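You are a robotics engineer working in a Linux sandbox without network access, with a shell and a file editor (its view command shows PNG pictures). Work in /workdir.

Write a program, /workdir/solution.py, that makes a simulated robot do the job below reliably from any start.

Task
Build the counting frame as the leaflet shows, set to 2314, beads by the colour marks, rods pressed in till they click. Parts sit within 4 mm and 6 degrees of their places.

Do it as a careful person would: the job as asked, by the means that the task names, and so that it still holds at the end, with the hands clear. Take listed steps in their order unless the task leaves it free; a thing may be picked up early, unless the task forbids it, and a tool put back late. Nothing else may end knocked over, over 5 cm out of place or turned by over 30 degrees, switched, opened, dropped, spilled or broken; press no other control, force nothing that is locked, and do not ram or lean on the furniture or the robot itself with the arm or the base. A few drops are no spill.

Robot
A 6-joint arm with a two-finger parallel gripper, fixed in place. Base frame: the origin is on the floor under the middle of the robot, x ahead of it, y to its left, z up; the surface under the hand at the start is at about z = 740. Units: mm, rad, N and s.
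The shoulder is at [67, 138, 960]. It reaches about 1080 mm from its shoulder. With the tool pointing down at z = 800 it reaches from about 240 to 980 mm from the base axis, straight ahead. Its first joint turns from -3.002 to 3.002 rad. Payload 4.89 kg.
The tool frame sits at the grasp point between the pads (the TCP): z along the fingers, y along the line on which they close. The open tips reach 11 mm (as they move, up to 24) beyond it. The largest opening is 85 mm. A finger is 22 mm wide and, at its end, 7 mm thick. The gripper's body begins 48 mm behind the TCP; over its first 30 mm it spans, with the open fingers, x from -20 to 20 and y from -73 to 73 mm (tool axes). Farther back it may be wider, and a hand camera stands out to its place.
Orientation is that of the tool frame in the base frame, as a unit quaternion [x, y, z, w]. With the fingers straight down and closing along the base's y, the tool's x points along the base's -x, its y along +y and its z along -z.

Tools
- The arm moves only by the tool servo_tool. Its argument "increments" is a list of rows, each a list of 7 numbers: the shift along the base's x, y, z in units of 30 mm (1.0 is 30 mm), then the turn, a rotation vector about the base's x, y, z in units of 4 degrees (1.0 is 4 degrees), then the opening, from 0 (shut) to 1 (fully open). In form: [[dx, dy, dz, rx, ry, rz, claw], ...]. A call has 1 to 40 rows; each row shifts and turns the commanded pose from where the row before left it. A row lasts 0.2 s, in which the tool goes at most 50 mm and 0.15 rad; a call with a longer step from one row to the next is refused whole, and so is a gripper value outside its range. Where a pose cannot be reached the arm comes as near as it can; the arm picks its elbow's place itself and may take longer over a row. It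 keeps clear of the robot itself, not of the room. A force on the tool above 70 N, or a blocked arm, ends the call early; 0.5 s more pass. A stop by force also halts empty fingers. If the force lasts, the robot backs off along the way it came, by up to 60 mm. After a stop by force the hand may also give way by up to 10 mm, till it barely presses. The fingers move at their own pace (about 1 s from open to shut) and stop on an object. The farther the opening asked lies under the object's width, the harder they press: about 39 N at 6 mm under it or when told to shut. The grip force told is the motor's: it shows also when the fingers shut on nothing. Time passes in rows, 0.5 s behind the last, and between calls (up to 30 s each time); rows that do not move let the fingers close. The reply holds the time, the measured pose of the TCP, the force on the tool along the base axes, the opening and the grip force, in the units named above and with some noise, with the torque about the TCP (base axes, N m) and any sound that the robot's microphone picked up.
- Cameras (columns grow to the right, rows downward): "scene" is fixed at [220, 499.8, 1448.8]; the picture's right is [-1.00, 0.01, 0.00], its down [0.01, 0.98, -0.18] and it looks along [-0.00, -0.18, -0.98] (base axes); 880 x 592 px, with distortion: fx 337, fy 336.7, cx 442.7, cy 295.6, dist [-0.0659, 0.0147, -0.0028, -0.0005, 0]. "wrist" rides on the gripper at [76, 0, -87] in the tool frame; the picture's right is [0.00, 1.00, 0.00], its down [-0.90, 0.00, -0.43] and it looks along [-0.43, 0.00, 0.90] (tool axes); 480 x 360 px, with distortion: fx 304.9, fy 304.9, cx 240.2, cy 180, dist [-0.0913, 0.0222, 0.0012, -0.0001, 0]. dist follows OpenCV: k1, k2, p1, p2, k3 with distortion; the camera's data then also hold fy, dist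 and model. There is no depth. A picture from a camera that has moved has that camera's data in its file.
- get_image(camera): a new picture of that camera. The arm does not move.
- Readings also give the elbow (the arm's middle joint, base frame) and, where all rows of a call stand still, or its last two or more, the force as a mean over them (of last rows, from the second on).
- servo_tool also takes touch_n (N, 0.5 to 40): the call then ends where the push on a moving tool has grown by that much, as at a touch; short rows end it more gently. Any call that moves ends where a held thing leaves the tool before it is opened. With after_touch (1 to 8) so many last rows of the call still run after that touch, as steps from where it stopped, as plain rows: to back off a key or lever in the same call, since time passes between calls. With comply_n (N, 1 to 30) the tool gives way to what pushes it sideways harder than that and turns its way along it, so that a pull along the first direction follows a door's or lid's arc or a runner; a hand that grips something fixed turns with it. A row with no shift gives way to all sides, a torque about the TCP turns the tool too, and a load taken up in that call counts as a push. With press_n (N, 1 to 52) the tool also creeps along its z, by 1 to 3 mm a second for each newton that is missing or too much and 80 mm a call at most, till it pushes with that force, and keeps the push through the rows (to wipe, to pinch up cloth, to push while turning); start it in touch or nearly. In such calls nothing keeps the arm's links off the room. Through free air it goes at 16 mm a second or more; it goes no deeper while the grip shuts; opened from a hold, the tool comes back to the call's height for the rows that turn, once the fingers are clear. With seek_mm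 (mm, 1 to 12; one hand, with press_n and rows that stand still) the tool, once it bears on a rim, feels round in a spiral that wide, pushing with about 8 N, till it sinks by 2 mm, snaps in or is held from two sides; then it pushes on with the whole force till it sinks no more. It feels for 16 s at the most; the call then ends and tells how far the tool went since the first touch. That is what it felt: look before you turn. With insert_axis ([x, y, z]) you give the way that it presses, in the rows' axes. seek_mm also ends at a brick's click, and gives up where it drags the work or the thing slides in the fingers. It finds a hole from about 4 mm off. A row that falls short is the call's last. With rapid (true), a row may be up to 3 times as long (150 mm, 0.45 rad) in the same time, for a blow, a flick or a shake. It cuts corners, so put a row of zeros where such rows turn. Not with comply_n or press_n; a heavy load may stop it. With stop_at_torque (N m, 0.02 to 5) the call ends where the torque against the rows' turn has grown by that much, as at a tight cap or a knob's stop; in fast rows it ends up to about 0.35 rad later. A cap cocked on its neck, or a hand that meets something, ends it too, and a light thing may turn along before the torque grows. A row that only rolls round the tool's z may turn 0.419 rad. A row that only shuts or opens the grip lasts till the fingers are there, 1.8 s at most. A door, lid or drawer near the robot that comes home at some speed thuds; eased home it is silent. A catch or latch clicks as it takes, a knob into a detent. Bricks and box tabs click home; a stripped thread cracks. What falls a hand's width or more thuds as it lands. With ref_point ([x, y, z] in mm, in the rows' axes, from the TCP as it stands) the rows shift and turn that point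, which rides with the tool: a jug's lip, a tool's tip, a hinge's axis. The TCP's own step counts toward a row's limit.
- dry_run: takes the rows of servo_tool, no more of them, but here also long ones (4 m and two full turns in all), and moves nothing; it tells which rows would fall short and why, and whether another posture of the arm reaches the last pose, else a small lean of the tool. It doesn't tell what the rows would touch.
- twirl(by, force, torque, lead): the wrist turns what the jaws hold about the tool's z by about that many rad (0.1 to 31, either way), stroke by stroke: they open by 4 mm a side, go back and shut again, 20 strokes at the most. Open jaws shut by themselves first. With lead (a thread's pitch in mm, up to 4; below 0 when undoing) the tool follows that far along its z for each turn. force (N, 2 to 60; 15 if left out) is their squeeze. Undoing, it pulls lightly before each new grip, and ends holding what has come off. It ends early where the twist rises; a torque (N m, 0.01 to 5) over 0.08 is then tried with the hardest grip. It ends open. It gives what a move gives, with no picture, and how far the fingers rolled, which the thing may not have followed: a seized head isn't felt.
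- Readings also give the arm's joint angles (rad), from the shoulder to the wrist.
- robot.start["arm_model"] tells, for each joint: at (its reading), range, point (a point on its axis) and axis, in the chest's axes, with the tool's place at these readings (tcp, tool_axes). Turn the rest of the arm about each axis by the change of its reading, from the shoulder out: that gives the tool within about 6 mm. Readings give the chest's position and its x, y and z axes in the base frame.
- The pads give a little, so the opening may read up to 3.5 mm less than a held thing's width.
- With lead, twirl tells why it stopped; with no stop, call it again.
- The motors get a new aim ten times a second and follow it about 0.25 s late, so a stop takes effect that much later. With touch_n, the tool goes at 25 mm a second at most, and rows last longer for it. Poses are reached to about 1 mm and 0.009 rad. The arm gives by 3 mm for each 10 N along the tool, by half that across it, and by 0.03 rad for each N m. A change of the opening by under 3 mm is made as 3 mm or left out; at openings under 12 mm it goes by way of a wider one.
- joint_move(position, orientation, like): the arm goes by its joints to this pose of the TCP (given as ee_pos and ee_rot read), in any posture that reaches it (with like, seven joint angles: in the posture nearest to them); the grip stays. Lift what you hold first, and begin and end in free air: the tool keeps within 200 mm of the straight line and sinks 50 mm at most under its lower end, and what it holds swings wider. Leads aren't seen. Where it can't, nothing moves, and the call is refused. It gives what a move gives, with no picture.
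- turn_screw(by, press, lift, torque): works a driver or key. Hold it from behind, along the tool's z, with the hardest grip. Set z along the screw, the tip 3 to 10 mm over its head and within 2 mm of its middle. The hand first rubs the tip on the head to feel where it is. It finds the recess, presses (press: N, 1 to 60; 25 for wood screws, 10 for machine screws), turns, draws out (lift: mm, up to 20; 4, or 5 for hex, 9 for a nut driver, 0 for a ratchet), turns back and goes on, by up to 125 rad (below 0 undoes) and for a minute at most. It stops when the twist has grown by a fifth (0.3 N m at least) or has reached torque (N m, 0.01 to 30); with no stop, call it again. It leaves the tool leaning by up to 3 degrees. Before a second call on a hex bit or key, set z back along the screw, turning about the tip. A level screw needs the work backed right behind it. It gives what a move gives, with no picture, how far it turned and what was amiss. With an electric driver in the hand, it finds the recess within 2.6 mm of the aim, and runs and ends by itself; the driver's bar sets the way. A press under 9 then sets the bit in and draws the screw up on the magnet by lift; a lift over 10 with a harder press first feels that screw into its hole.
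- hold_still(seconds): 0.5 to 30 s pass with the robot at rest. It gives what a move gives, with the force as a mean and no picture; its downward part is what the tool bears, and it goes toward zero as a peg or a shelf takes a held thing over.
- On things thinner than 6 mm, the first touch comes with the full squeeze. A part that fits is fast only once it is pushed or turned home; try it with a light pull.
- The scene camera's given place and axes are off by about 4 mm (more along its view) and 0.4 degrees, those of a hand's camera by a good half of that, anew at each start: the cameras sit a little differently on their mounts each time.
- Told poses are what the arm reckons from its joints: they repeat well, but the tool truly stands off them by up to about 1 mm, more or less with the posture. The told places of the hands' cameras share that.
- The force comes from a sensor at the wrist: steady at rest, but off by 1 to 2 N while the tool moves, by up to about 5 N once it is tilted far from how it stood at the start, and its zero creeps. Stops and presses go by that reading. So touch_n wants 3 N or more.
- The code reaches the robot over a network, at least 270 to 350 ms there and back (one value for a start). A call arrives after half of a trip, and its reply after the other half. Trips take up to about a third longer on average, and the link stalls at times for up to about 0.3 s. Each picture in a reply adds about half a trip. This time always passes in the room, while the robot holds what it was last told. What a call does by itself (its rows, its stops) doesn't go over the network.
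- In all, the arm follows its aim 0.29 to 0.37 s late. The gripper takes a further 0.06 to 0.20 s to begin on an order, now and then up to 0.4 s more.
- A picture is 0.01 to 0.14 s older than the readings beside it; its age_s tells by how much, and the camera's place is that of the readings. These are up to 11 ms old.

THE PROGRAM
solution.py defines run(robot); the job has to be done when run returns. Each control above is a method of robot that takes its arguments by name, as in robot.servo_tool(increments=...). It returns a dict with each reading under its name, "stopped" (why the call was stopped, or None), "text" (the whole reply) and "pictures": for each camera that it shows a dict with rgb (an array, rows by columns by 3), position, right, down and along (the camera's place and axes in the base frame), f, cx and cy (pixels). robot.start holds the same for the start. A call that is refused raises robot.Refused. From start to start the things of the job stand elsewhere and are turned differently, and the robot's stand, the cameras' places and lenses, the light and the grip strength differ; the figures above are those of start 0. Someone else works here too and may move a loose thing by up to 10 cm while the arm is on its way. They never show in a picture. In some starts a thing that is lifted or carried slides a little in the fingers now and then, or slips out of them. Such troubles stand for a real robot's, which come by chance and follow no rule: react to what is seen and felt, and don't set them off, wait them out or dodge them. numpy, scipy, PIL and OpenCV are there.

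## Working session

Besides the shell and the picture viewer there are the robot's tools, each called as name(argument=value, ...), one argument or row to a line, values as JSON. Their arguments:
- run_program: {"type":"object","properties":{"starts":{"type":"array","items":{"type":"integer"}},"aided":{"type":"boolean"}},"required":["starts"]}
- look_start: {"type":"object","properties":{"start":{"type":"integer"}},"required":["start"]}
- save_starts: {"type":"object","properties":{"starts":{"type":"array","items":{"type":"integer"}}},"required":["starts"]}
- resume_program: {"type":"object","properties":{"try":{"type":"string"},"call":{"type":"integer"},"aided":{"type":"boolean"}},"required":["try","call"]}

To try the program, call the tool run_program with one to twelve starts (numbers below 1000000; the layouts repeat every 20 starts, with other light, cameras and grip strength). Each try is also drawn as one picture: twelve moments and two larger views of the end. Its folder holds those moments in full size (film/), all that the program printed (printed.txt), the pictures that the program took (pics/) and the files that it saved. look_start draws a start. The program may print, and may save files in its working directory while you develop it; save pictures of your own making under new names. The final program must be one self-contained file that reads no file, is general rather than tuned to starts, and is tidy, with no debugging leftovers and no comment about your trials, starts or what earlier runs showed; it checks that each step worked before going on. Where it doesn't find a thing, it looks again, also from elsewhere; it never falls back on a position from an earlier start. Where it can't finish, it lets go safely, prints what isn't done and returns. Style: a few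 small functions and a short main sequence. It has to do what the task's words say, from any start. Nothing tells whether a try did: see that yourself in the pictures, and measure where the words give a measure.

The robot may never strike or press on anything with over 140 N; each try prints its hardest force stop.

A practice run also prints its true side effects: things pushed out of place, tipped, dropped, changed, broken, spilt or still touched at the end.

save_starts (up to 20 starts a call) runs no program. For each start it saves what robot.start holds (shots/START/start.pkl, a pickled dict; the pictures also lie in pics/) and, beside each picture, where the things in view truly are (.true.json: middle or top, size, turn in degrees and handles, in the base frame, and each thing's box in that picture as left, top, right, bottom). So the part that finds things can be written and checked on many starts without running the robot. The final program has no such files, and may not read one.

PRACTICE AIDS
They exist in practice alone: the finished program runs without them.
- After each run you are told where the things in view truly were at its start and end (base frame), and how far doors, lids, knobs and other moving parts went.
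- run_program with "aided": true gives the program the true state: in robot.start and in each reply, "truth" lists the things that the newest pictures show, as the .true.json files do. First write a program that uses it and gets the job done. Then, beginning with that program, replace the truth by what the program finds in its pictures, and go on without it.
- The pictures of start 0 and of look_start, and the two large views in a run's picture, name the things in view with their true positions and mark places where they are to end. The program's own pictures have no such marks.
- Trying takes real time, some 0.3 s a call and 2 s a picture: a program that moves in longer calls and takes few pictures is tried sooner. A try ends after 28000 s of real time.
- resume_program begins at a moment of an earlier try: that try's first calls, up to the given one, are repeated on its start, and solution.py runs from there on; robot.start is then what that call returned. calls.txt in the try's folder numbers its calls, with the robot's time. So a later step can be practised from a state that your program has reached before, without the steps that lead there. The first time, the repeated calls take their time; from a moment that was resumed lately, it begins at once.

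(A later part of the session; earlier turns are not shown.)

```bash
cd /workdir && cat src/d_find* src/e_kinds*
```

```text
# ---------------------------------------------------------------- finding things in a view

def disc(radius):
    size = 2 * int(radius / PLAN_STEP) + 1
    return cv2.getStructuringElement(cv2.MORPH_ELLIPSE, (size, size))


def outlines(mask, gap):
    """The outer outlines in a mask, with gaps of this width bridged."""
    closed = cv2.morphologyEx(mask, cv2.MORPH_CLOSE, disc(gap / 2))
    return cv2.findContours(closed, cv2.RETR_EXTERNAL, cv2.CHAIN_APPROX_NONE)[0]


def patches(view, name, z, gap=0):
    """Each patch of a material at height z: its pose (x along it), its length and its width."""
    points, mask = view.plan(name, z)
    for outline in outlines(mask, gap):
        centre, (a, b), turn = cv2.minAreaRect(outline)
        at = pose(points[0, 0] + np.append(centre, 0) * PLAN_STEP, UP * (turn + 90 * (b > a)))
        yield at, (max(a, b) + 1) * PLAN_STEP, (min(a, b) + 1) * PLAN_STEP


def distinct(poses, apart):
    kept = []
    for at in poses:
        if all(distance(at, other) > apart for other in kept):
            kept.append(at)
    return kept


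def level_under(frame, at):
    """The height of what lies under a pose: the base or the board."""
    over_base = np.all(abs((inverse(frame) @ at)[:2, 3]) < BASE_BLOCK.max(0)[:2])
    return BASE_Z if over_base else BOARD_Z


def find_frames(view):
    """Likely poses of the base, the best first, from pairs of its colour marks."""
    marks = [(x, at[:3, 3]) for colour, x in HOLES.items()
             for at, length, width in patches(view, colour, BASE_Z) if 25 < length < 75 and width < 45]
    scored = []
    for (x, p), (x2, p2) in itertools.combinations(marks, 2):
        if x2 > x and abs(np.linalg.norm(p2 - p) - (x2 - x)) < 15:
            at = pose((p + p2) / 2, UP * heading(p2 - p)) @ pose((-(x + x2) / 2, -MARK_Y, 0))
            score = sum(view.shows(c, transform(at, box((h - 15, h, h + 15), (MARK_Y,), (0,))))
                        for c, h in HOLES.items())
            wood = view.shows("wood", transform(at, box((-120, -62, 0, 62, 120), (-12, 10, 30), (0,))))
            scored.append((score * wood, at))
    return distinct([at for score, at in sorted(scored, key=lambda s: -s[0]) if score > 0.8], 30)


def find_holders(view):
    for at, length, width in patches(view, "brown", BOARD_Z + HOLDER_HEIGHT, 16):
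        if width > 70 and length < 150:
            guesses = [at @ pose(turn=UP * turn) for turn in (0, 20, -20, 45)]
            holder, share = max((best_fit(view, shape, guesses, (10, 10, 1, 0, 0, 10), 0.7, 14)
                                 for shape in (HOLDER_TOP, HOLDER)), key=lambda result: result[1])
            if share > 0.5:
                yield holder


def find_sticks(view, length, width):
    """Roughly where sticks of wood lie, the clearest first; on wood they show by their dark flanks."""
    along, across = np.meshgrid(np.arange(-view.extent, view.extent, 5.0),
                                np.arange(-view.extent, view.extent, 1.0), indexing="ij")
    grid, half, scored = np.dstack([along, across, 0 * along]), width // 2, []
    for turn in range(0, 180, 3):
        at = pose((*view.middle[:2], BOARD_Z + 20), UP * turn)
        pixels = view.project(transform(at, grid))
        wood, dark, clear = (sample(im, pixels) for im in (view.like["wood"], view.like["hole"], view.clear))
        dark = cv2.blur(dark, (1, 3))
        flank, core = cv2.dilate(dark, np.ones((1, 5))), cv2.blur(dark, (half, 1))
        sides = [np.maximum(4 * (np.roll(flank, side * (half + 1), 1) - core),
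                            1 - np.roll(wood, side * (half + 4), 1)) for side in (-1, 1)]
        evidence = cv2.blur(wood * clear, (width - 3, 1)) * np.clip(np.minimum(*sides), 0, 1)
        score = cv2.blur(evidence, (1, length // 5), borderType=cv2.BORDER_CONSTANT)
        scored.append((score.max(), at @ pose(grid.reshape(-1, 3)[score.argmax()])))
    return [at for score, at in sorted(scored, key=lambda s: -s[0]) if score > 0.55]


def count_beads(view, frame, colour):
    """How many beads are on a rod, by how high their colour reaches behind it."""
    hole = transform(frame, (HOLES[colour], 0, 0))
    behind = pose(hole, UP * heading(hole - view.camera[:3, 3]))
    tops = [transform(behind, box((10,), (-9, 9), (BEAD_HEIGHT * n,))) for n in range(1, 6)]
    return sum(view.shows(colour, top) > 0.5 for top in tops)


def clutter(view):
    """Points on whatever shows on the table; broad things are taken to be tall as well."""
    points, mask = view.plan("thing", BOARD_Z + BEAD_HEIGHT)
    low, broad = (cv2.morphologyEx(mask, cv2.MORPH_OPEN, disc(r)) > 0 for r in (3, 30))
    return np.vstack([points[low][::3], points[broad][::7] + UP * 50])


# ---------------------------------------------------------------- the kinds of parts

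def pinch(foot, width, skew):
    """The tool pitched by skew, with its fingertips as near to a place on a surface as they can go."""
    edge = np.clip(11 * np.tan(np.radians(skew)), -11, 11)
    lift = 1.5 + (11 - abs(edge)) * abs(np.sin(np.radians(skew)))
    return foot @ hand(UP * lift, 0, skew) @ pose((-edge, 0, -tip_depth(width)))


class Kind:
    """A sort of part, with the ways to find it in a view and to take it.

    Its width lies between the pads, which come to it with opening. spread is how far it may lie from
    where it was found; enough is the share of its outline that has to show in the fingers.
    A grasp is the part's pose with its x the way that the hand faces, the tool's pose, and a cost."""

    @property
    def hull(self):
        return self.shape[0][0]

    def refit(self, view, guess):
        return fit(view, self.shape, guess, self.spread)

    def room(self, at):
        """A convex point set a little larger than the part."""
        return transform(at, self.hull + 3 * np.sign(self.hull))


class StandingRod(Kind):
    shape, width, opening, enough = ROD, 10, 30.0, 0.2
    spread = (1.5, 1.5, 0.3, 0.3, 0.1, 0)

    def find(self, view, frame):
        """Rods upright in the holder, or else one that has dropped back and sticks in a slot's mouth."""
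        for holder in find_holders(view):
            yield from (list(self.in_slots(view, holder, ROD, (0, 4.5), 0.4))
                        or self.in_slots(view, holder, ROD_HEAD, range(7, 26, 3), 0.85))

    def in_slots(self, view, holder, shape, leans, enough):
        stances = [pose(turn=lean * way) @ pose(UP * (ROD_LENGTH / 2 - min(SLOT_DEPTH, 100 / max(lean, 1))))
                   for lean in leans for way in compass(int(1.7 * lean) + 1)]
        stretches = [box((0,), (0,), (z, z + 4, z + 8)) for z in (52, 0, -38)]
        for slot in box((-26, 26), (-26, 26), (0,)):
            guesses = (holder @ pose(slot) @ stance for stance in stances)
            wooden = (at for at in guesses
                      if all(view.shows("wood", transform(at, s)) > 0.5 for s in stretches))
            rod, share = best_fit(view, shape, wooden, (1, 1, 1, 0.5, 0.5, 0), enough, 4)
            if share > enough:
                yield rod

    def grasps(self, rod):
        for yaw, skew in itertools.product(range(0, 360, 15), range(0, 16, 3)):
            part = rod @ pose(turn=UP * yaw)
            yield part, part @ hand(UP * (ROD_LENGTH / 2 - 24), 0, skew), 0.2 * skew


class LyingRod(Kind):
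    shape, length, width, opening, enough = ROD, 130, 10, 30.0, 0.2
    spread = (0.3, 5, 8, 3, 0.1, 0)

    def find(self, view, frame):
        for at, length, width in patches(view.without(transform(frame, BASE_BLOCK)), "wood", BOARD_Z + 5):
            if 100 < length < 160 and width < 20:
                rod, share = self.refit(view, at @ pose(turn=(0, 90, 0)))
                if share > 0.5:
                    yield rod

    def grasps(self, rod):
        """By one end and aslant, so that the hand can stand it up by leaning the other way."""
        for turn in (0, 180):
            flat = pose(rod[:3, 3], UP * (heading(rod[:3, 2]) + turn))
            yield flat @ pose(turn=(0, 90, 0)), pinch(flat @ pose((50, 0, -5)), self.width, -45), 0


class Bead(Kind):
    width, opening, enough = 37, 52.0, 0.6
    spread = (5, 5, 5, 2, 2, 0)

    def __init__(self, colour):
        self.colour = colour
        self.shape = [(rings((15, -9), (18.85, -5), (18.85, 5), (15, 9)), colour), (rings((6, 7.5)), "bore")]

    def find(self, view, frame):
        points, mask = view.plan(self.colour, BOARD_Z + BEAD_HEIGHT / 2)
        filled = cv2.drawContours(np.zeros_like(mask), outlines(mask, 5), -1, 1, cv2.FILLED)
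        depth = cv2.GaussianBlur(cv2.distanceTransform(filled, cv2.DIST_L2, 5), (0, 0), 1) * PLAN_STEP
        peaks = (depth == cv2.dilate(depth, disc(14))) & (depth > 6) & (depth < 30)
        for flat in distinct([pose(point) for point in points[peaks]], 14):
            guesses = [flat] + [flat @ pose(UP * 10, 90 * way) for way in compass(8)]
            bead, share = best_fit(view, self.shape, guesses, (10, 10, 8, 12, 12, 0), 0.8)
            inside = view.project(transform(bead, rings((13, -8), (16, 0), (13, 8))))
            filled = sample(view.like[self.colour] * view.clear, inside).mean()
            is_mark = angle(bead[:3, 2], UP) > 40 and level_under(frame, bead) == BASE_Z
            in_place = TABLE_Z - 10 < bead[2, 3] < BASE_Z + 35
            if share > 0.62 and share + filled > 1.48 and in_place and not is_mark:
                yield self.at_rest(view, bead)

    def refit(self, view, guess):
        bead, share = super().refit(view, guess)
        return self.at_rest(view, bead), share

    def at_rest(self, view, bead):
        """Move a bead along the line of sight onto what it lies on, as gloss makes it seem lower."""
        if angle(bead[:3, 2], UP) < 6:
            bead = pose(bead[:3, 3], UP * (heading(bead[:3, 1]) - 90))
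        gaps = np.array([TABLE_Z, BOARD_Z, BASE_Z]) - transform(bead, self.hull)[:, 2].min()
        sight = view.camera[:3, 3] - bead[:3, 3]
        return pose(sight / sight[2] * next((gap for gap in gaps if -2 < gap < 10), 0)) @ bead

    def grasps(self, bead):
        """Across its rim; one that stands on edge may also be taken by its faces."""
        if angle(bead[:3, 2], UP) > 55:
            for turn, shift in itertools.product((0, 180, 90, -90), (0, 6, -6)):
                tool = hand(bead[:3, 3], heading(bead[:3, 2]) + turn) @ pose((shift, 0, -15))
                yield bead, within_reach(tool), 0.3 * abs(shift) + 8 * (abs(turn) == 90)
            return
        for spin, skew in itertools.product(range(0, 360, 15), range(-45, 46, 5)):
            part = bead @ pose(turn=UP * spin)
            roll = abs(angle(part[:3, 1], UP) - 90)
            if roll < 15:
                tool = pinch(part @ pose(-UP * BEAD_HEIGHT / 2), self.width, skew)
                yield part, tool, 0.5 * roll + 0.2 * abs(skew) + 6 * (abs(skew) > MOST_SKEW)


class Bar(Kind):
    shape, length, width, opening, enough = TOP_BAR, 224, 24, 44.0, 0.6
    spread = (5, 5, 2, 0, 1, 2)

    def find(self, view, frame):
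        view = view.without(transform(frame, BASE_BLOCK))
        for at, length, width in patches(view, "wood", BOARD_Z + BAR_HEIGHT / 2):
            if 190 < length < 270 and 15 < width < 50:
                share, bar = max((self.rolled(view, at, roll) for roll in (0, 90)), key=lambda fit: fit[0])
                holes, between = (view.shows("hole", transform(bar, box(xs, (0,), (BAR_HEIGHT / 2,))))
                                  for xs in (HOLES.values(), (-62, 0, 62)))
                if share > 0.6:
                    yield bar @ pose(turn=(180 * (holes > between + 0.3), 0, 0))

    def rolled(self, view, at, roll):
        """How well the bar fits when it is rolled this far about its length, and its pose."""
        stance = pose(turn=(roll, 0, 0))
        guesses = [at @ pose((0, y, roll / 30)) for y in (0, 9, -9)]
        shape = [(transform(stance, self.hull), "wood")]
        bar, share = best_fit(view, shape, guesses, (10, 10, 1, 0, 2, 5), 0.85)
        return share, bar @ stance

    def grasps(self, bar):
        """Off its middle, so that the camera sees its near end; by its very top if it is to be rolled."""
        depth = BAR_HEIGHT / 2 if angle(bar[:3, 2], UP) < 45 else -2
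        for part, (x, cost) in itertools.product((bar, bar @ pose(turn=UP * 180)), ((-40, 0), (-90, 8))):
            foot = pose(transform(part, (x, 0, 0)) - UP * depth, UP * heading(part[:3, 0]))
            yield part, pinch(foot, self.width, 0), cost


STANDING_ROD, LYING_ROD, BAR = StandingRod(), LyingRod(), Bar()
BEADS = {colour: Bead(colour) for colour in COUNTS}
```

```bash
cd /workdir && cat src/f_work* src/g_job*
```

```text
# ---------------------------------------------------------------- knowing the table

class Work:
    """What is known of the frame and of the loose parts, and the ways to look for them."""

    def __init__(self, arm):
        self.arm, self.frame = arm, None
        self.stacks = {}                        # the number of beads on each rod that is in
        self.leads = defaultdict(list)          # where loose parts of each kind were last seen
        self.failed = []                        # grasps that did not work
        self.tall = None                        # points on the tall things around the part last taken

    @property
    def facing(self):
        return heading(self.frame[:3, 1])

    def at(self, x, y, z, turn=0.0):
        """A pose at a place in the frame's axes, facing the base's front, or turned from that."""
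        return self.frame @ pose((x, y, z), UP * (90 + turn))

    def place_of(self, at):
        return transform(inverse(self.frame), at[:3, 3])

    def nearby(self, poses):
        return [at for at in poses if np.all(abs(self.place_of(at)[:2] - (0, -130)) < (560, 280))]

    def view_from(self, x, y, z):
        return self.arm.look_from(self.at(x, y, z) @ hand())

    def columns(self):
        """The rods that are in and the beads on them, as convex point sets."""
        solids = []
        for colour, count in self.stacks.items():
            hole = self.at(HOLES[colour], 0, 0)
            for radius, top in ((7, ROD_TOP), (21, BEAD_HEIGHT * count)):
                if top:
                    solids.append(transform(hole, rings(*((radius, z) for z in np.linspace(0, top, 12)))))
        return solids

    def obstacles(self, view, solids=()):
        """Points on what the hand has to keep clear of, the leaflets behind the work included."""
        solids = [*solids, *self.columns()]
        base = box(range(-135, 136, 10), range(-47, 48, 10), (0,))
        behind = box(range(-600, 601, 20), (210,), range(0, 201, 20))
        return np.vstack([clutter(view.without(transform(self.frame, BASE_BLOCK), *self.columns())),
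                          transform(self.frame, base), transform(self.frame, behind), *solids])

    def track_frame(self, view):
        frame, share = fit(view.without(*self.columns()), BASE, self.frame, (4, 4, 0.1, 0, 0, 1))
        if share > 0.55:
            self.frame = frame
        return share > 0.55

    def find_frame(self, views):
        """Find the base in these views or by looking round from high up; gives a view from above it."""
        pivot = np.append(self.arm.tool[:2, 3], BASE_Z + 450)
        around = (self.arm.look_from(backed(hand(pivot, heading(pivot) + turn, 25), -120), 800)
                  for turn in (0, -60, 60, -120, 120))
        known = self.frame
        for view in itertools.chain(views, around):
            for self.frame in find_frames(view)[:2]:
                above = self.view_from(0, -20, 200)
                for self.frame in find_frames(above)[:1]:
                    if self.track_frame(above) and self.track_frame(above):
                        return above
        self.frame = known
        raise GiveUp("the base is nowhere to be seen")

    def calibrate(self):
        arm, views, offsets = self.arm, [], []
        for *spot, pitch in ((0, 0, 170, 0, 0), (0, -40, 110, 0, 20), (0, 0, 90, 90, 0),
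                             (0, 0, 80, 0, 0), (0, 0, 90, -90, 0), (0, 30, 120, 0, -20)):
            arm.move(within_reach(self.at(*spot) @ hand(pitch=pitch)))
            views.append(arm.look())
            offsets.append(views[-1].told[:3, 3] - transform(arm.tool, CAMERA_IN_TOOL))
        arm.mount, frame = fit_mount(views, self.frame)
        arm.drift = np.mean(offsets, axis=0)
        self.frame = pose(-arm.drift) @ frame

    def loose(self, view, kind):
        return distinct(self.nearby(kind.find(view.without(*self.columns()), self.frame)), 15)

    def survey(self, spots):
        views = [self.view_from(x, y, 300) for x, y in spots]
        self.leads.clear()
        for kind in (STANDING_ROD, *BEADS.values(), BAR):
            parts = distinct([at for view in views for at in self.loose(view, kind)], 22)
            self.leads[kind] = sorted(parts, key=lambda at: np.linalg.norm(at[:2, 3]))

    def locate(self, kind):
        """Find a part of this kind and look at it from above: gives it, its like, and the view."""
        for spots in ((), *SURVEYS):
            if spots:
                self.survey(spots)
            leads = self.leads[kind]
            for _ in range(12):
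                if not leads:
                    break
                lead = leads.pop(0)
                x, y, _ = self.place_of(lead)
                view = self.view_from(x, y - 25, 190)
                parts = sorted(self.loose(view, kind), key=lambda at: distance(at, lead))
                if parts:
                    leads[:] = distinct([parts[0]] + leads, 22)
                    if np.linalg.norm((parts[0] - lead)[:2, 3]) < 40:
                        return parts[0], parts[1:], view
        raise Lost("the part is nowhere to be seen")

    def sticks(self, view, kind):
        """Roughly where a rod or the bar has fallen; what might be taken for one is left out."""
        standing = [*self.loose(view, STANDING_ROD), *self.leads[STANDING_ROD]]
        base = transform(self.frame, box((-137, 137), (-50, 49 if kind is BAR else -42), (-BASE_HEIGHT, 0)))
        view = view.without(base, *self.columns(), *map(STANDING_ROD.room, standing))
        return self.nearby(find_sticks(view, kind.length, kind.width))


# ---------------------------------------------------------------- handling parts

def crowding(tool, opening, obstacles, load=None):
    """How far obstacles reach into the room that the hand needs on its way down to a pose."""
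    x, y, z = transform(inverse(tool), obstacles).T
    tip = tip_depth(opening)
    rooms = [(-11, 11, opening / 2 + 8, tip, 8), (-13, 13, opening / 2 + 26, tip - 34, 6),
             (-20, 20, 73, -48, 10), (-50, 100, 45, -66, 10)]
    if load is not None:
        rooms.append((load[:, 0].min(), *load.max(0), 25))
    gaps = [np.max([back - x, x - front, abs(y) - wide, z - deep], axis=0).min(initial=99) - margin
            for back, front, wide, deep, margin in rooms]
    return -np.minimum(gaps, 0).sum()


def choose_grasp(work, grasps, opening, obstacles):
    """The cheapest grasp that is in reach and has room; those that failed are tried last."""
    def usable(tool):
        return (reachable(tool) and reachable(backed(tool, APPROACH))
                and abs(wrapped(yaw_of(tool) - heading(tool[:3, 3]))) < 150
                and transform(tool, CAMERA_IN_TOOL)[2] > BOARD_Z + 45)

    def cost(tool):
        failures = sum(distance(tool, at) < 25 and abs(tool[:3, 1] @ at[:3, 1]) > 0.8 for at in work.failed)
        turn = abs(wrapped(yaw_of(tool) - work.facing))
        return crowding(tool, opening, obstacles) + 0.02 * turn + 12 * failures

    grasps = [(own + cost(tool), part, tool) for part, tool, own in grasps if usable(tool)]
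    if not grasps:
        raise Retry("the part is out of reach")
    return min(grasps, key=lambda grasp: grasp[0])[1:]


def fetch(work, kind):
    """Take a part, after a last look at it from close by."""
    arm = work.arm
    part, others, view = work.locate(kind)
    obstacles = work.obstacles(view.without(kind.room(part)), [transform(at, kind.hull) for at in others])
    obstacles = obstacles[obstacles[:, 2] > transform(part, kind.hull)[:, 2].min() + 4]
    work.tall = obstacles[obstacles[:, 2] > BASE_Z + 3]
    part, tool = choose_grasp(work, kind.grasps(part), kind.opening, obstacles)
    held = inverse(tool) @ part
    arm.opening = kind.opening
    arm.travel(backed(tool, APPROACH))
    seen, share = kind.refit(arm.look(), part)
    tried = any(distance(tool, at) < 25 for at in work.failed)
    work.failed.append(tool)
    if share < 0.4 or np.linalg.norm((seen - part)[:2, 3]) > 8:
        raise Retry("the part has moved")
    left = arm.feel(seen @ inverse(held), 5, 5)
    if left > (7 if tried else 3):
        arm.move(backed(arm.tool, APPROACH))
        raise Lost("something is in the fingers' way")
    if left > 2:
        arm.move(backed(arm.tool, 1.5))
    arm.take(kind, held)
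    work.failed.clear()
    work.leads[kind].pop(0)


def carry(work, goal):
    """Bring the held part to a pose, keeping it low and going round the frame where there is room."""
    arm = work.arm
    if distance(arm.tool, goal) < 30:
        return arm.move(goal)
    corner = placed(arm.tool, work.at(work.place_of(arm.tool)[0], work.place_of(goal)[1], 0)[:3, 3])
    for height, via in itertools.product((45, 70, 95, 120), ([], [corner])):
        way = [within_reach(raised(at, BOARD_Z + height - transform(at, arm.load)[:, 2].min()))
               for at in (arm.tool, *via, goal)] + [goal]
        poses = [at for a, b in zip(way, way[1:]) for at in poses_between(a, b, 15)]
        if not any(crowding(at, arm.width, work.tall, arm.load) for at in poses):
            for at in way:
                arm.move(at)
            return
    arm.travel(goal)


def put_down(work):
    """Lay the held part as flat as it will go on a free place in front of the base."""
    arm, kind = work.arm, work.arm.kind
    view = work.view_from(0, -90, 260)
    obstacles = work.obstacles(view.without(transform(arm.tool, arm.load)))
    level = min((hand(yaw=work.facing - 90, pitch=pitch) for pitch in range(-45, 31, 5)),
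                key=lambda tool: np.ptp(transform(tool @ arm.held, kind.hull)[:, 2]) + tool[2, 2])
    foot = np.append((level @ arm.held)[:2, 3], transform(level, arm.load)[:, 2].min())
    spots = transform(work.frame, box(range(-240, 241, 15), range(-170, -74, 5), (-BASE_HEIGHT,)))
    tool = min((placed(level, spot - foot) for spot in spots), key=lambda at:
               crowding(at, kind.opening, obstacles, arm.load) + 0.02 * distance(at, work.at(100, -120, 0)))
    arm.travel(raised(tool, 60))
    arm.feel(raised(tool, -12), 3)
    arm.move(raised(arm.tool, 2))
    work.leads[LYING_ROD if kind is STANDING_ROD else kind].insert(0, tool @ arm.held)
    arm.release(kind)


def take_stick(work, kind, stick, view):
    """Feel down astride a fallen rod or bar, whose height is not known, and take it."""
    arm, opening = work.arm, kind.width + 14
    flat = placed(stick, (*stick[:2, 3], level_under(work.frame, stick)))
    grasps = [(raised(part, 5), pinch(part @ pose((x, y, 0)), kind.width, 0), 0.1 * abs(x) + 0.3 * abs(y))
              for part in (flat, flat @ pose(turn=UP * 180))
              for x, y, _ in box((-45, -25, 0, 25, 45), (-4, 0, 4), (0,))]
    outline = transform(stick, box((-kind.length / 2, kind.length / 2), (-opening / 2, opening / 2), (0,)))
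    obstacles = work.obstacles(view.without(outline), map(STANDING_ROD.room, work.loose(view, STANDING_ROD)))
    part, tool = choose_grasp(work, grasps, opening, obstacles[obstacles[:, 2] > flat[2, 3] + 4])
    work.failed.append(tool)
    arm.opening = opening
    arm.travel(raised(tool, BASE_HEIGHT + ROD_TOP + 30))
    arm.feel(raised(tool, -BOARD_HEIGHT - 3))
    arm.move(raised(arm.tool, 2))
    arm.take(kind, inverse(tool) @ part @ pose(turn=(0, 90 * (kind is LYING_ROD), 0)))
    work.failed.clear()


def push_along(work, kind, stick):
    """Push a stick that lies along the base, or on it, out past its end with shut fingers."""
    arm, (x, y, _) = work.arm, work.place_of(stick)
    side, z = np.sign(y), level_under(work.frame, stick) - BASE_Z + 7
    start, end = (backed(work.at(along, y + 4 * side, z) @ hand(pitch=-25 * side), tip_depth(0))
                  for along in (x - kind.length / 2 - 40, 150 if kind is BAR else 46))
    arm.opening = 0.0
    arm.travel(raised(start, 45))
    if arm.feel(start) < 3:
        arm.feel(end, 5, 10)
    arm.move(backed(arm.tool, APPROACH))


def make_room(work, kind, stick):
    """Get a stick away from the base, or the bar away from a rod beside it; tells whether one was."""
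    x, y, _ = work.place_of(stick)
    if abs(x) < 100 and 25 < abs(y) < 75 and abs(stick[:3, 0] @ work.frame[:3, 0]) > 0.95:
        push_along(work, kind, stick)
        return True
    bars = [] if kind is BAR else work.leads[BAR]
    if any(np.all(abs((inverse(bar) @ stick)[:2, 3]) < (170, 35)) for bar in bars):
        fetch(work, BAR)
        put_down(work)
        return True
    return False


def rescue(work, kind):
    """Look for a rod or the bar that has fallen, and lay it where it can be taken properly."""
    for x, y in itertools.chain(*SURVEYS):
        if work.arm.held is not None:
            break
        sticks = work.sticks(work.view_from(x, y, 300), kind)
        for _ in range(2):
            if sticks:
                yaw = work.facing + (heading(sticks[0][:3, 0]) - work.facing + 90) % 180 - 90
                view = work.arm.look_from(hand(raised(sticks[0], 200)[:3, 3], yaw), 160)
                sticks = work.sticks(view, kind)
        if sticks:
            if work.failed and make_room(work, kind, sticks[0]):
                raise Retry("the part lay too close to another")
            take_stick(work, kind, sticks[0], view)
    if work.arm.held is not None:
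        put_down(work)


def measure(work, x, y, z, turn=0.0):
    """Hold the part at a place by the frame, and measure how it sits in the fingers; gives the view."""
    arm, kind = work.arm, work.arm.kind
    slides = [(0, 0), (6, 0), (12, 0), (18, 0), (0, 6), (0, -6), (0, 20), (0, -20)]
    for shift, tolerance in ((0, 2.5), (0, 3), (10, 4), (-10, 6), (0, 8)):
        carry(work, within_reach(work.at(x, y + shift, z, turn) @ inverse(arm.held)))
        view = arm.look()
        shape = [(transform(arm.held, points), name) for points, name in kind.shape]
        guesses = [arm.tool @ pose(UP * slide, (0, swing, 0)) for slide, swing in slides]
        tool, share = best_fit(view, shape, guesses, (2, 0.5, 4, 0.7, 5, 0.5), 0.8)
        before = arm.load
        if share > kind.enough:
            arm.held = inverse(arm.tool) @ tool @ arm.held
        if not work.track_frame(view.without(transform(arm.tool @ arm.held, kind.hull))):
            work.find_frame([view])
        elif share > kind.enough and np.abs(arm.load - before).max() < tolerance:
            return view
    put_down(work)
    raise Retry("the part cannot be made out in the fingers")


def lower(arm, goal, gap, short, force):
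    """Feel the held part down from gap above its goal to within short of it, trying beside a rim."""
    for x, y in ((0, 0), (1.5, 0), (-1.5, 0), (0, 1.5), (0, -1.5), (3, 0), (-3, 0)):
        tool = goal @ pose((x, y, 0)) @ inverse(arm.held)
        arm.settle(raised(tool, gap))
        if arm.feel(tool, 3) < short or arm.feel(tool, 1.5, force) < short:
            return
    arm.move(raised(tool, gap + 15))
    raise Retry("the part does not go in")


def tap(work, x, height, force):
    """Press down on the frame with shut fingers; gives the height that was met, if any."""
    arm, met = work.arm, None
    tool = backed(work.at(x, 0, height, -90) @ hand(), tip_depth(0))
    arm.opening = 0.0
    arm.travel(raised(tool, 30))
    arm.settle(raised(tool, 22))
    if arm.feel(raised(tool, -6), 2) > 1.5:
        arm.press(force)
        met = work.place_of(arm.tool)[2] - tip_depth(0)
    arm.move(raised(tool, 30))
    return met


# ---------------------------------------------------------------- the steps

def find_base(work):
    arm = work.arm
    views = [View(picture, arm.tool[:3, 3], 800) for picture in arm.robot.start["pictures"].values()]
    arm.cast = work.find_frame(views).cast
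    work.calibrate()


def measure_rod(work, x):
    """See the rod's tip against a colour mark, then touch the base to learn how far off it is."""
    arm, tip = work.arm, -UP * ROD_LENGTH / 2
    sight = transform(inverse(arm.held), CAMERA_IN_TOOL) - tip
    measure(work, x, MARK_Y + 30 * sight[0] / sight[2], 30 + ROD_LENGTH / 2)
    tool = work.at(x, MARK_Y / 2, ROD_LENGTH / 2) @ inverse(arm.held)
    arm.move(raised(tool, 25))
    arm.feel(raised(tool, -15), 2.5)
    sight = transform(arm.held, tip) - CAMERA_IN_TOOL
    gap = work.place_of(arm.tool @ arm.held @ pose(tip))[2]
    arm.held = pose(-sight * gap / (arm.tool[2, :3] @ sight)) @ arm.held
    arm.move(raised(arm.tool, 12))


def insert_rod(work, x):
    arm = work.arm
    if arm.held is None:
        fetch(work, LYING_ROD if work.leads[LYING_ROD] else STANDING_ROD)
    measure_rod(work, x)
    lower(arm, work.at(x, 0, ROD_TOP - ROD_LENGTH / 2 - 3), HOLE_DEPTH + 9, 12, 13)
    arm.press(16)
    arm.release(arm.kind)


def set_rod(work, colour):
    """Stand a rod in its hole and press it in till it clicks."""
    arm, x = work.arm, HOLES[colour]
    arm.clicked = False
    with suppress(Lost):
        insert_rod(work, x)
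    for force in (20, 30, 5):
        if not arm.clicked and (height := tap(work, x, ROD_TOP, force)) is None:
            persevere(rescue, work, LYING_ROD)
            raise Retry("the rod is not in its hole")
    if not arm.clicked and height > ROD_TOP + 1:
        raise GiveUp("the rod does not click in")
    work.stacks[colour] = 0


def thread_bead(work, colour):
    arm, x, turn = work.arm, HOLES[colour], 90 * np.sign(HOLES[colour])
    if arm.held is None:
        fetch(work, BEADS[colour])
    if angle(arm.held[:3, 2], -UP) > MOST_SKEW + 5 or arm.width < arm.kind.width - 4:
        put_down(work)
        raise Retry("the bead sat crooked in the fingers")
    view = measure(work, x, -95, ROD_TOP + 38, turn)
    tip, _ = fit(view, ROD_TIP, work.at(x, 0, ROD_TOP, turn), (2, 2, 0, 0, 0, 0), 4)
    depth = min(57, ROD_TOP - BEAD_HEIGHT * (work.stacks[colour] + 0.5) - 3)
    lower(arm, raised(tip, -depth), depth + 15, depth - 15, 9)
    arm.grip(arm.kind.opening)


def count_stack(work, colour):
    view = work.view_from(HOLES[colour] / 2, -55, 185)
    if not work.track_frame(view):
        work.find_frame([view])
        raise Retry("the base has moved")
    work.stacks[colour] = count_beads(view, work.frame, colour)


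def add_bead(work, colour, number):
    """Thread a bead, and see that the rod then carries this many."""
    if work.stacks[colour] < number:
        try:
            thread_bead(work, colour)
        except Lost:
            work.leads[BEADS[colour]].insert(0, pose((*work.arm.tool[:2, 3], BOARD_Z)))
        persevere(count_stack, work, colour)
    if work.stacks[colour] < number:
        raise Retry("the bead is not on its rod")


def roll_bar(work, turn):
    """Stand the held bar on its front edge, and tip it over onto its next face."""
    arm, spot = work.arm, work.at(0, -125, -BASE_HEIGHT)
    tool = spot @ pose(turn=(0, -57, 0)) @ hand(yaw=turn)
    tool = raised(tool, BOARD_Z - transform(tool, arm.load)[:, 2].min())
    arm.travel(raised(tool, 40))
    arm.feel(raised(tool, -12), 3)
    arm.grip(arm.width + 3)
    arm.move(pose(2 * UP - 15 * spot[:3, 0]) @ arm.tool, 3)
    arm.move(backed(arm.tool, APPROACH), 15)
    work.leads[BAR].insert(0, spot)


def fit_bar(work):
    arm = work.arm
    if arm.held is None:
        fetch(work, BAR)
    turn = 90 * np.sign(wrapped(yaw_of(arm.tool) - work.facing))
    if angle(arm.held[:3, 2], -UP) > 45:
        roll_bar(work, turn)
        raise Retry("the bar lay the wrong way up")
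    measure(work, 0, -110, ROD_TOP + 38, turn)
    lower(arm, work.at(0, 0, BAR_TOP - BAR_HEIGHT / 2 - 2, turn), BAR_HOLE_DEPTH + 8, 6, 9)
    arm.release(BAR)


def recover_bar(work):
    """See to it that the bar lies where it can be taken."""
    marks = transform(work.frame, box(HOLES.values(), (MARK_Y,), (0,)))
    if work.view_from(0, -20, 200).shows("wood", marks) > 0.4:
        push_along(work, BAR, work.at(0, MARK_Y, 0))
    work.survey(SURVEYS[0])
    if len(work.failed) > 1 or not work.leads[BAR]:
        persevere(rescue, work, BAR)


def set_bar(work):
    """Put the bar on the rods, and feel that both its ends are down."""
    with suppress(Lost):
        fit_bar(work)
    heights = [tap(work, x, BAR_TOP, 6) for x in (-78, 78)]
    if any(height is None or abs(height - BAR_TOP) > 3 for height in heights):
        recover_bar(work)
        raise Retry("the bar is not down on the rods")


def withdraw(work):
    """Leave the hand empty, and clear of the work."""
    if work.arm.held is not None:
        put_down(work)
    if work.frame is not None:
        work.arm.travel(work.at(0, -140, 260) @ hand())


def run(robot):
    work = Work(Arm(robot))
    steps = [("finding the base", find_base)]
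    steps += [(f"the {colour} rod", set_rod, colour) for colour in HOLES]
    steps += [(f"{colour} bead {n}", add_bead, colour, n)
              for colour, count in COUNTS.items() for n in range(1, count + 1)]
    steps += [("the top bar", set_bar)]
    for done, (_, step, *arguments) in enumerate(steps):
        try:
            persevere(step, work, *arguments)
        except (GiveUp, robot.Refused) as reason:
            print(f"Stopped: {reason}. Not done: {', '.join(name for name, *_ in steps[done:])}.")
            break
    with suppress(GiveUp, robot.Refused):
        persevere(withdraw, work)
```

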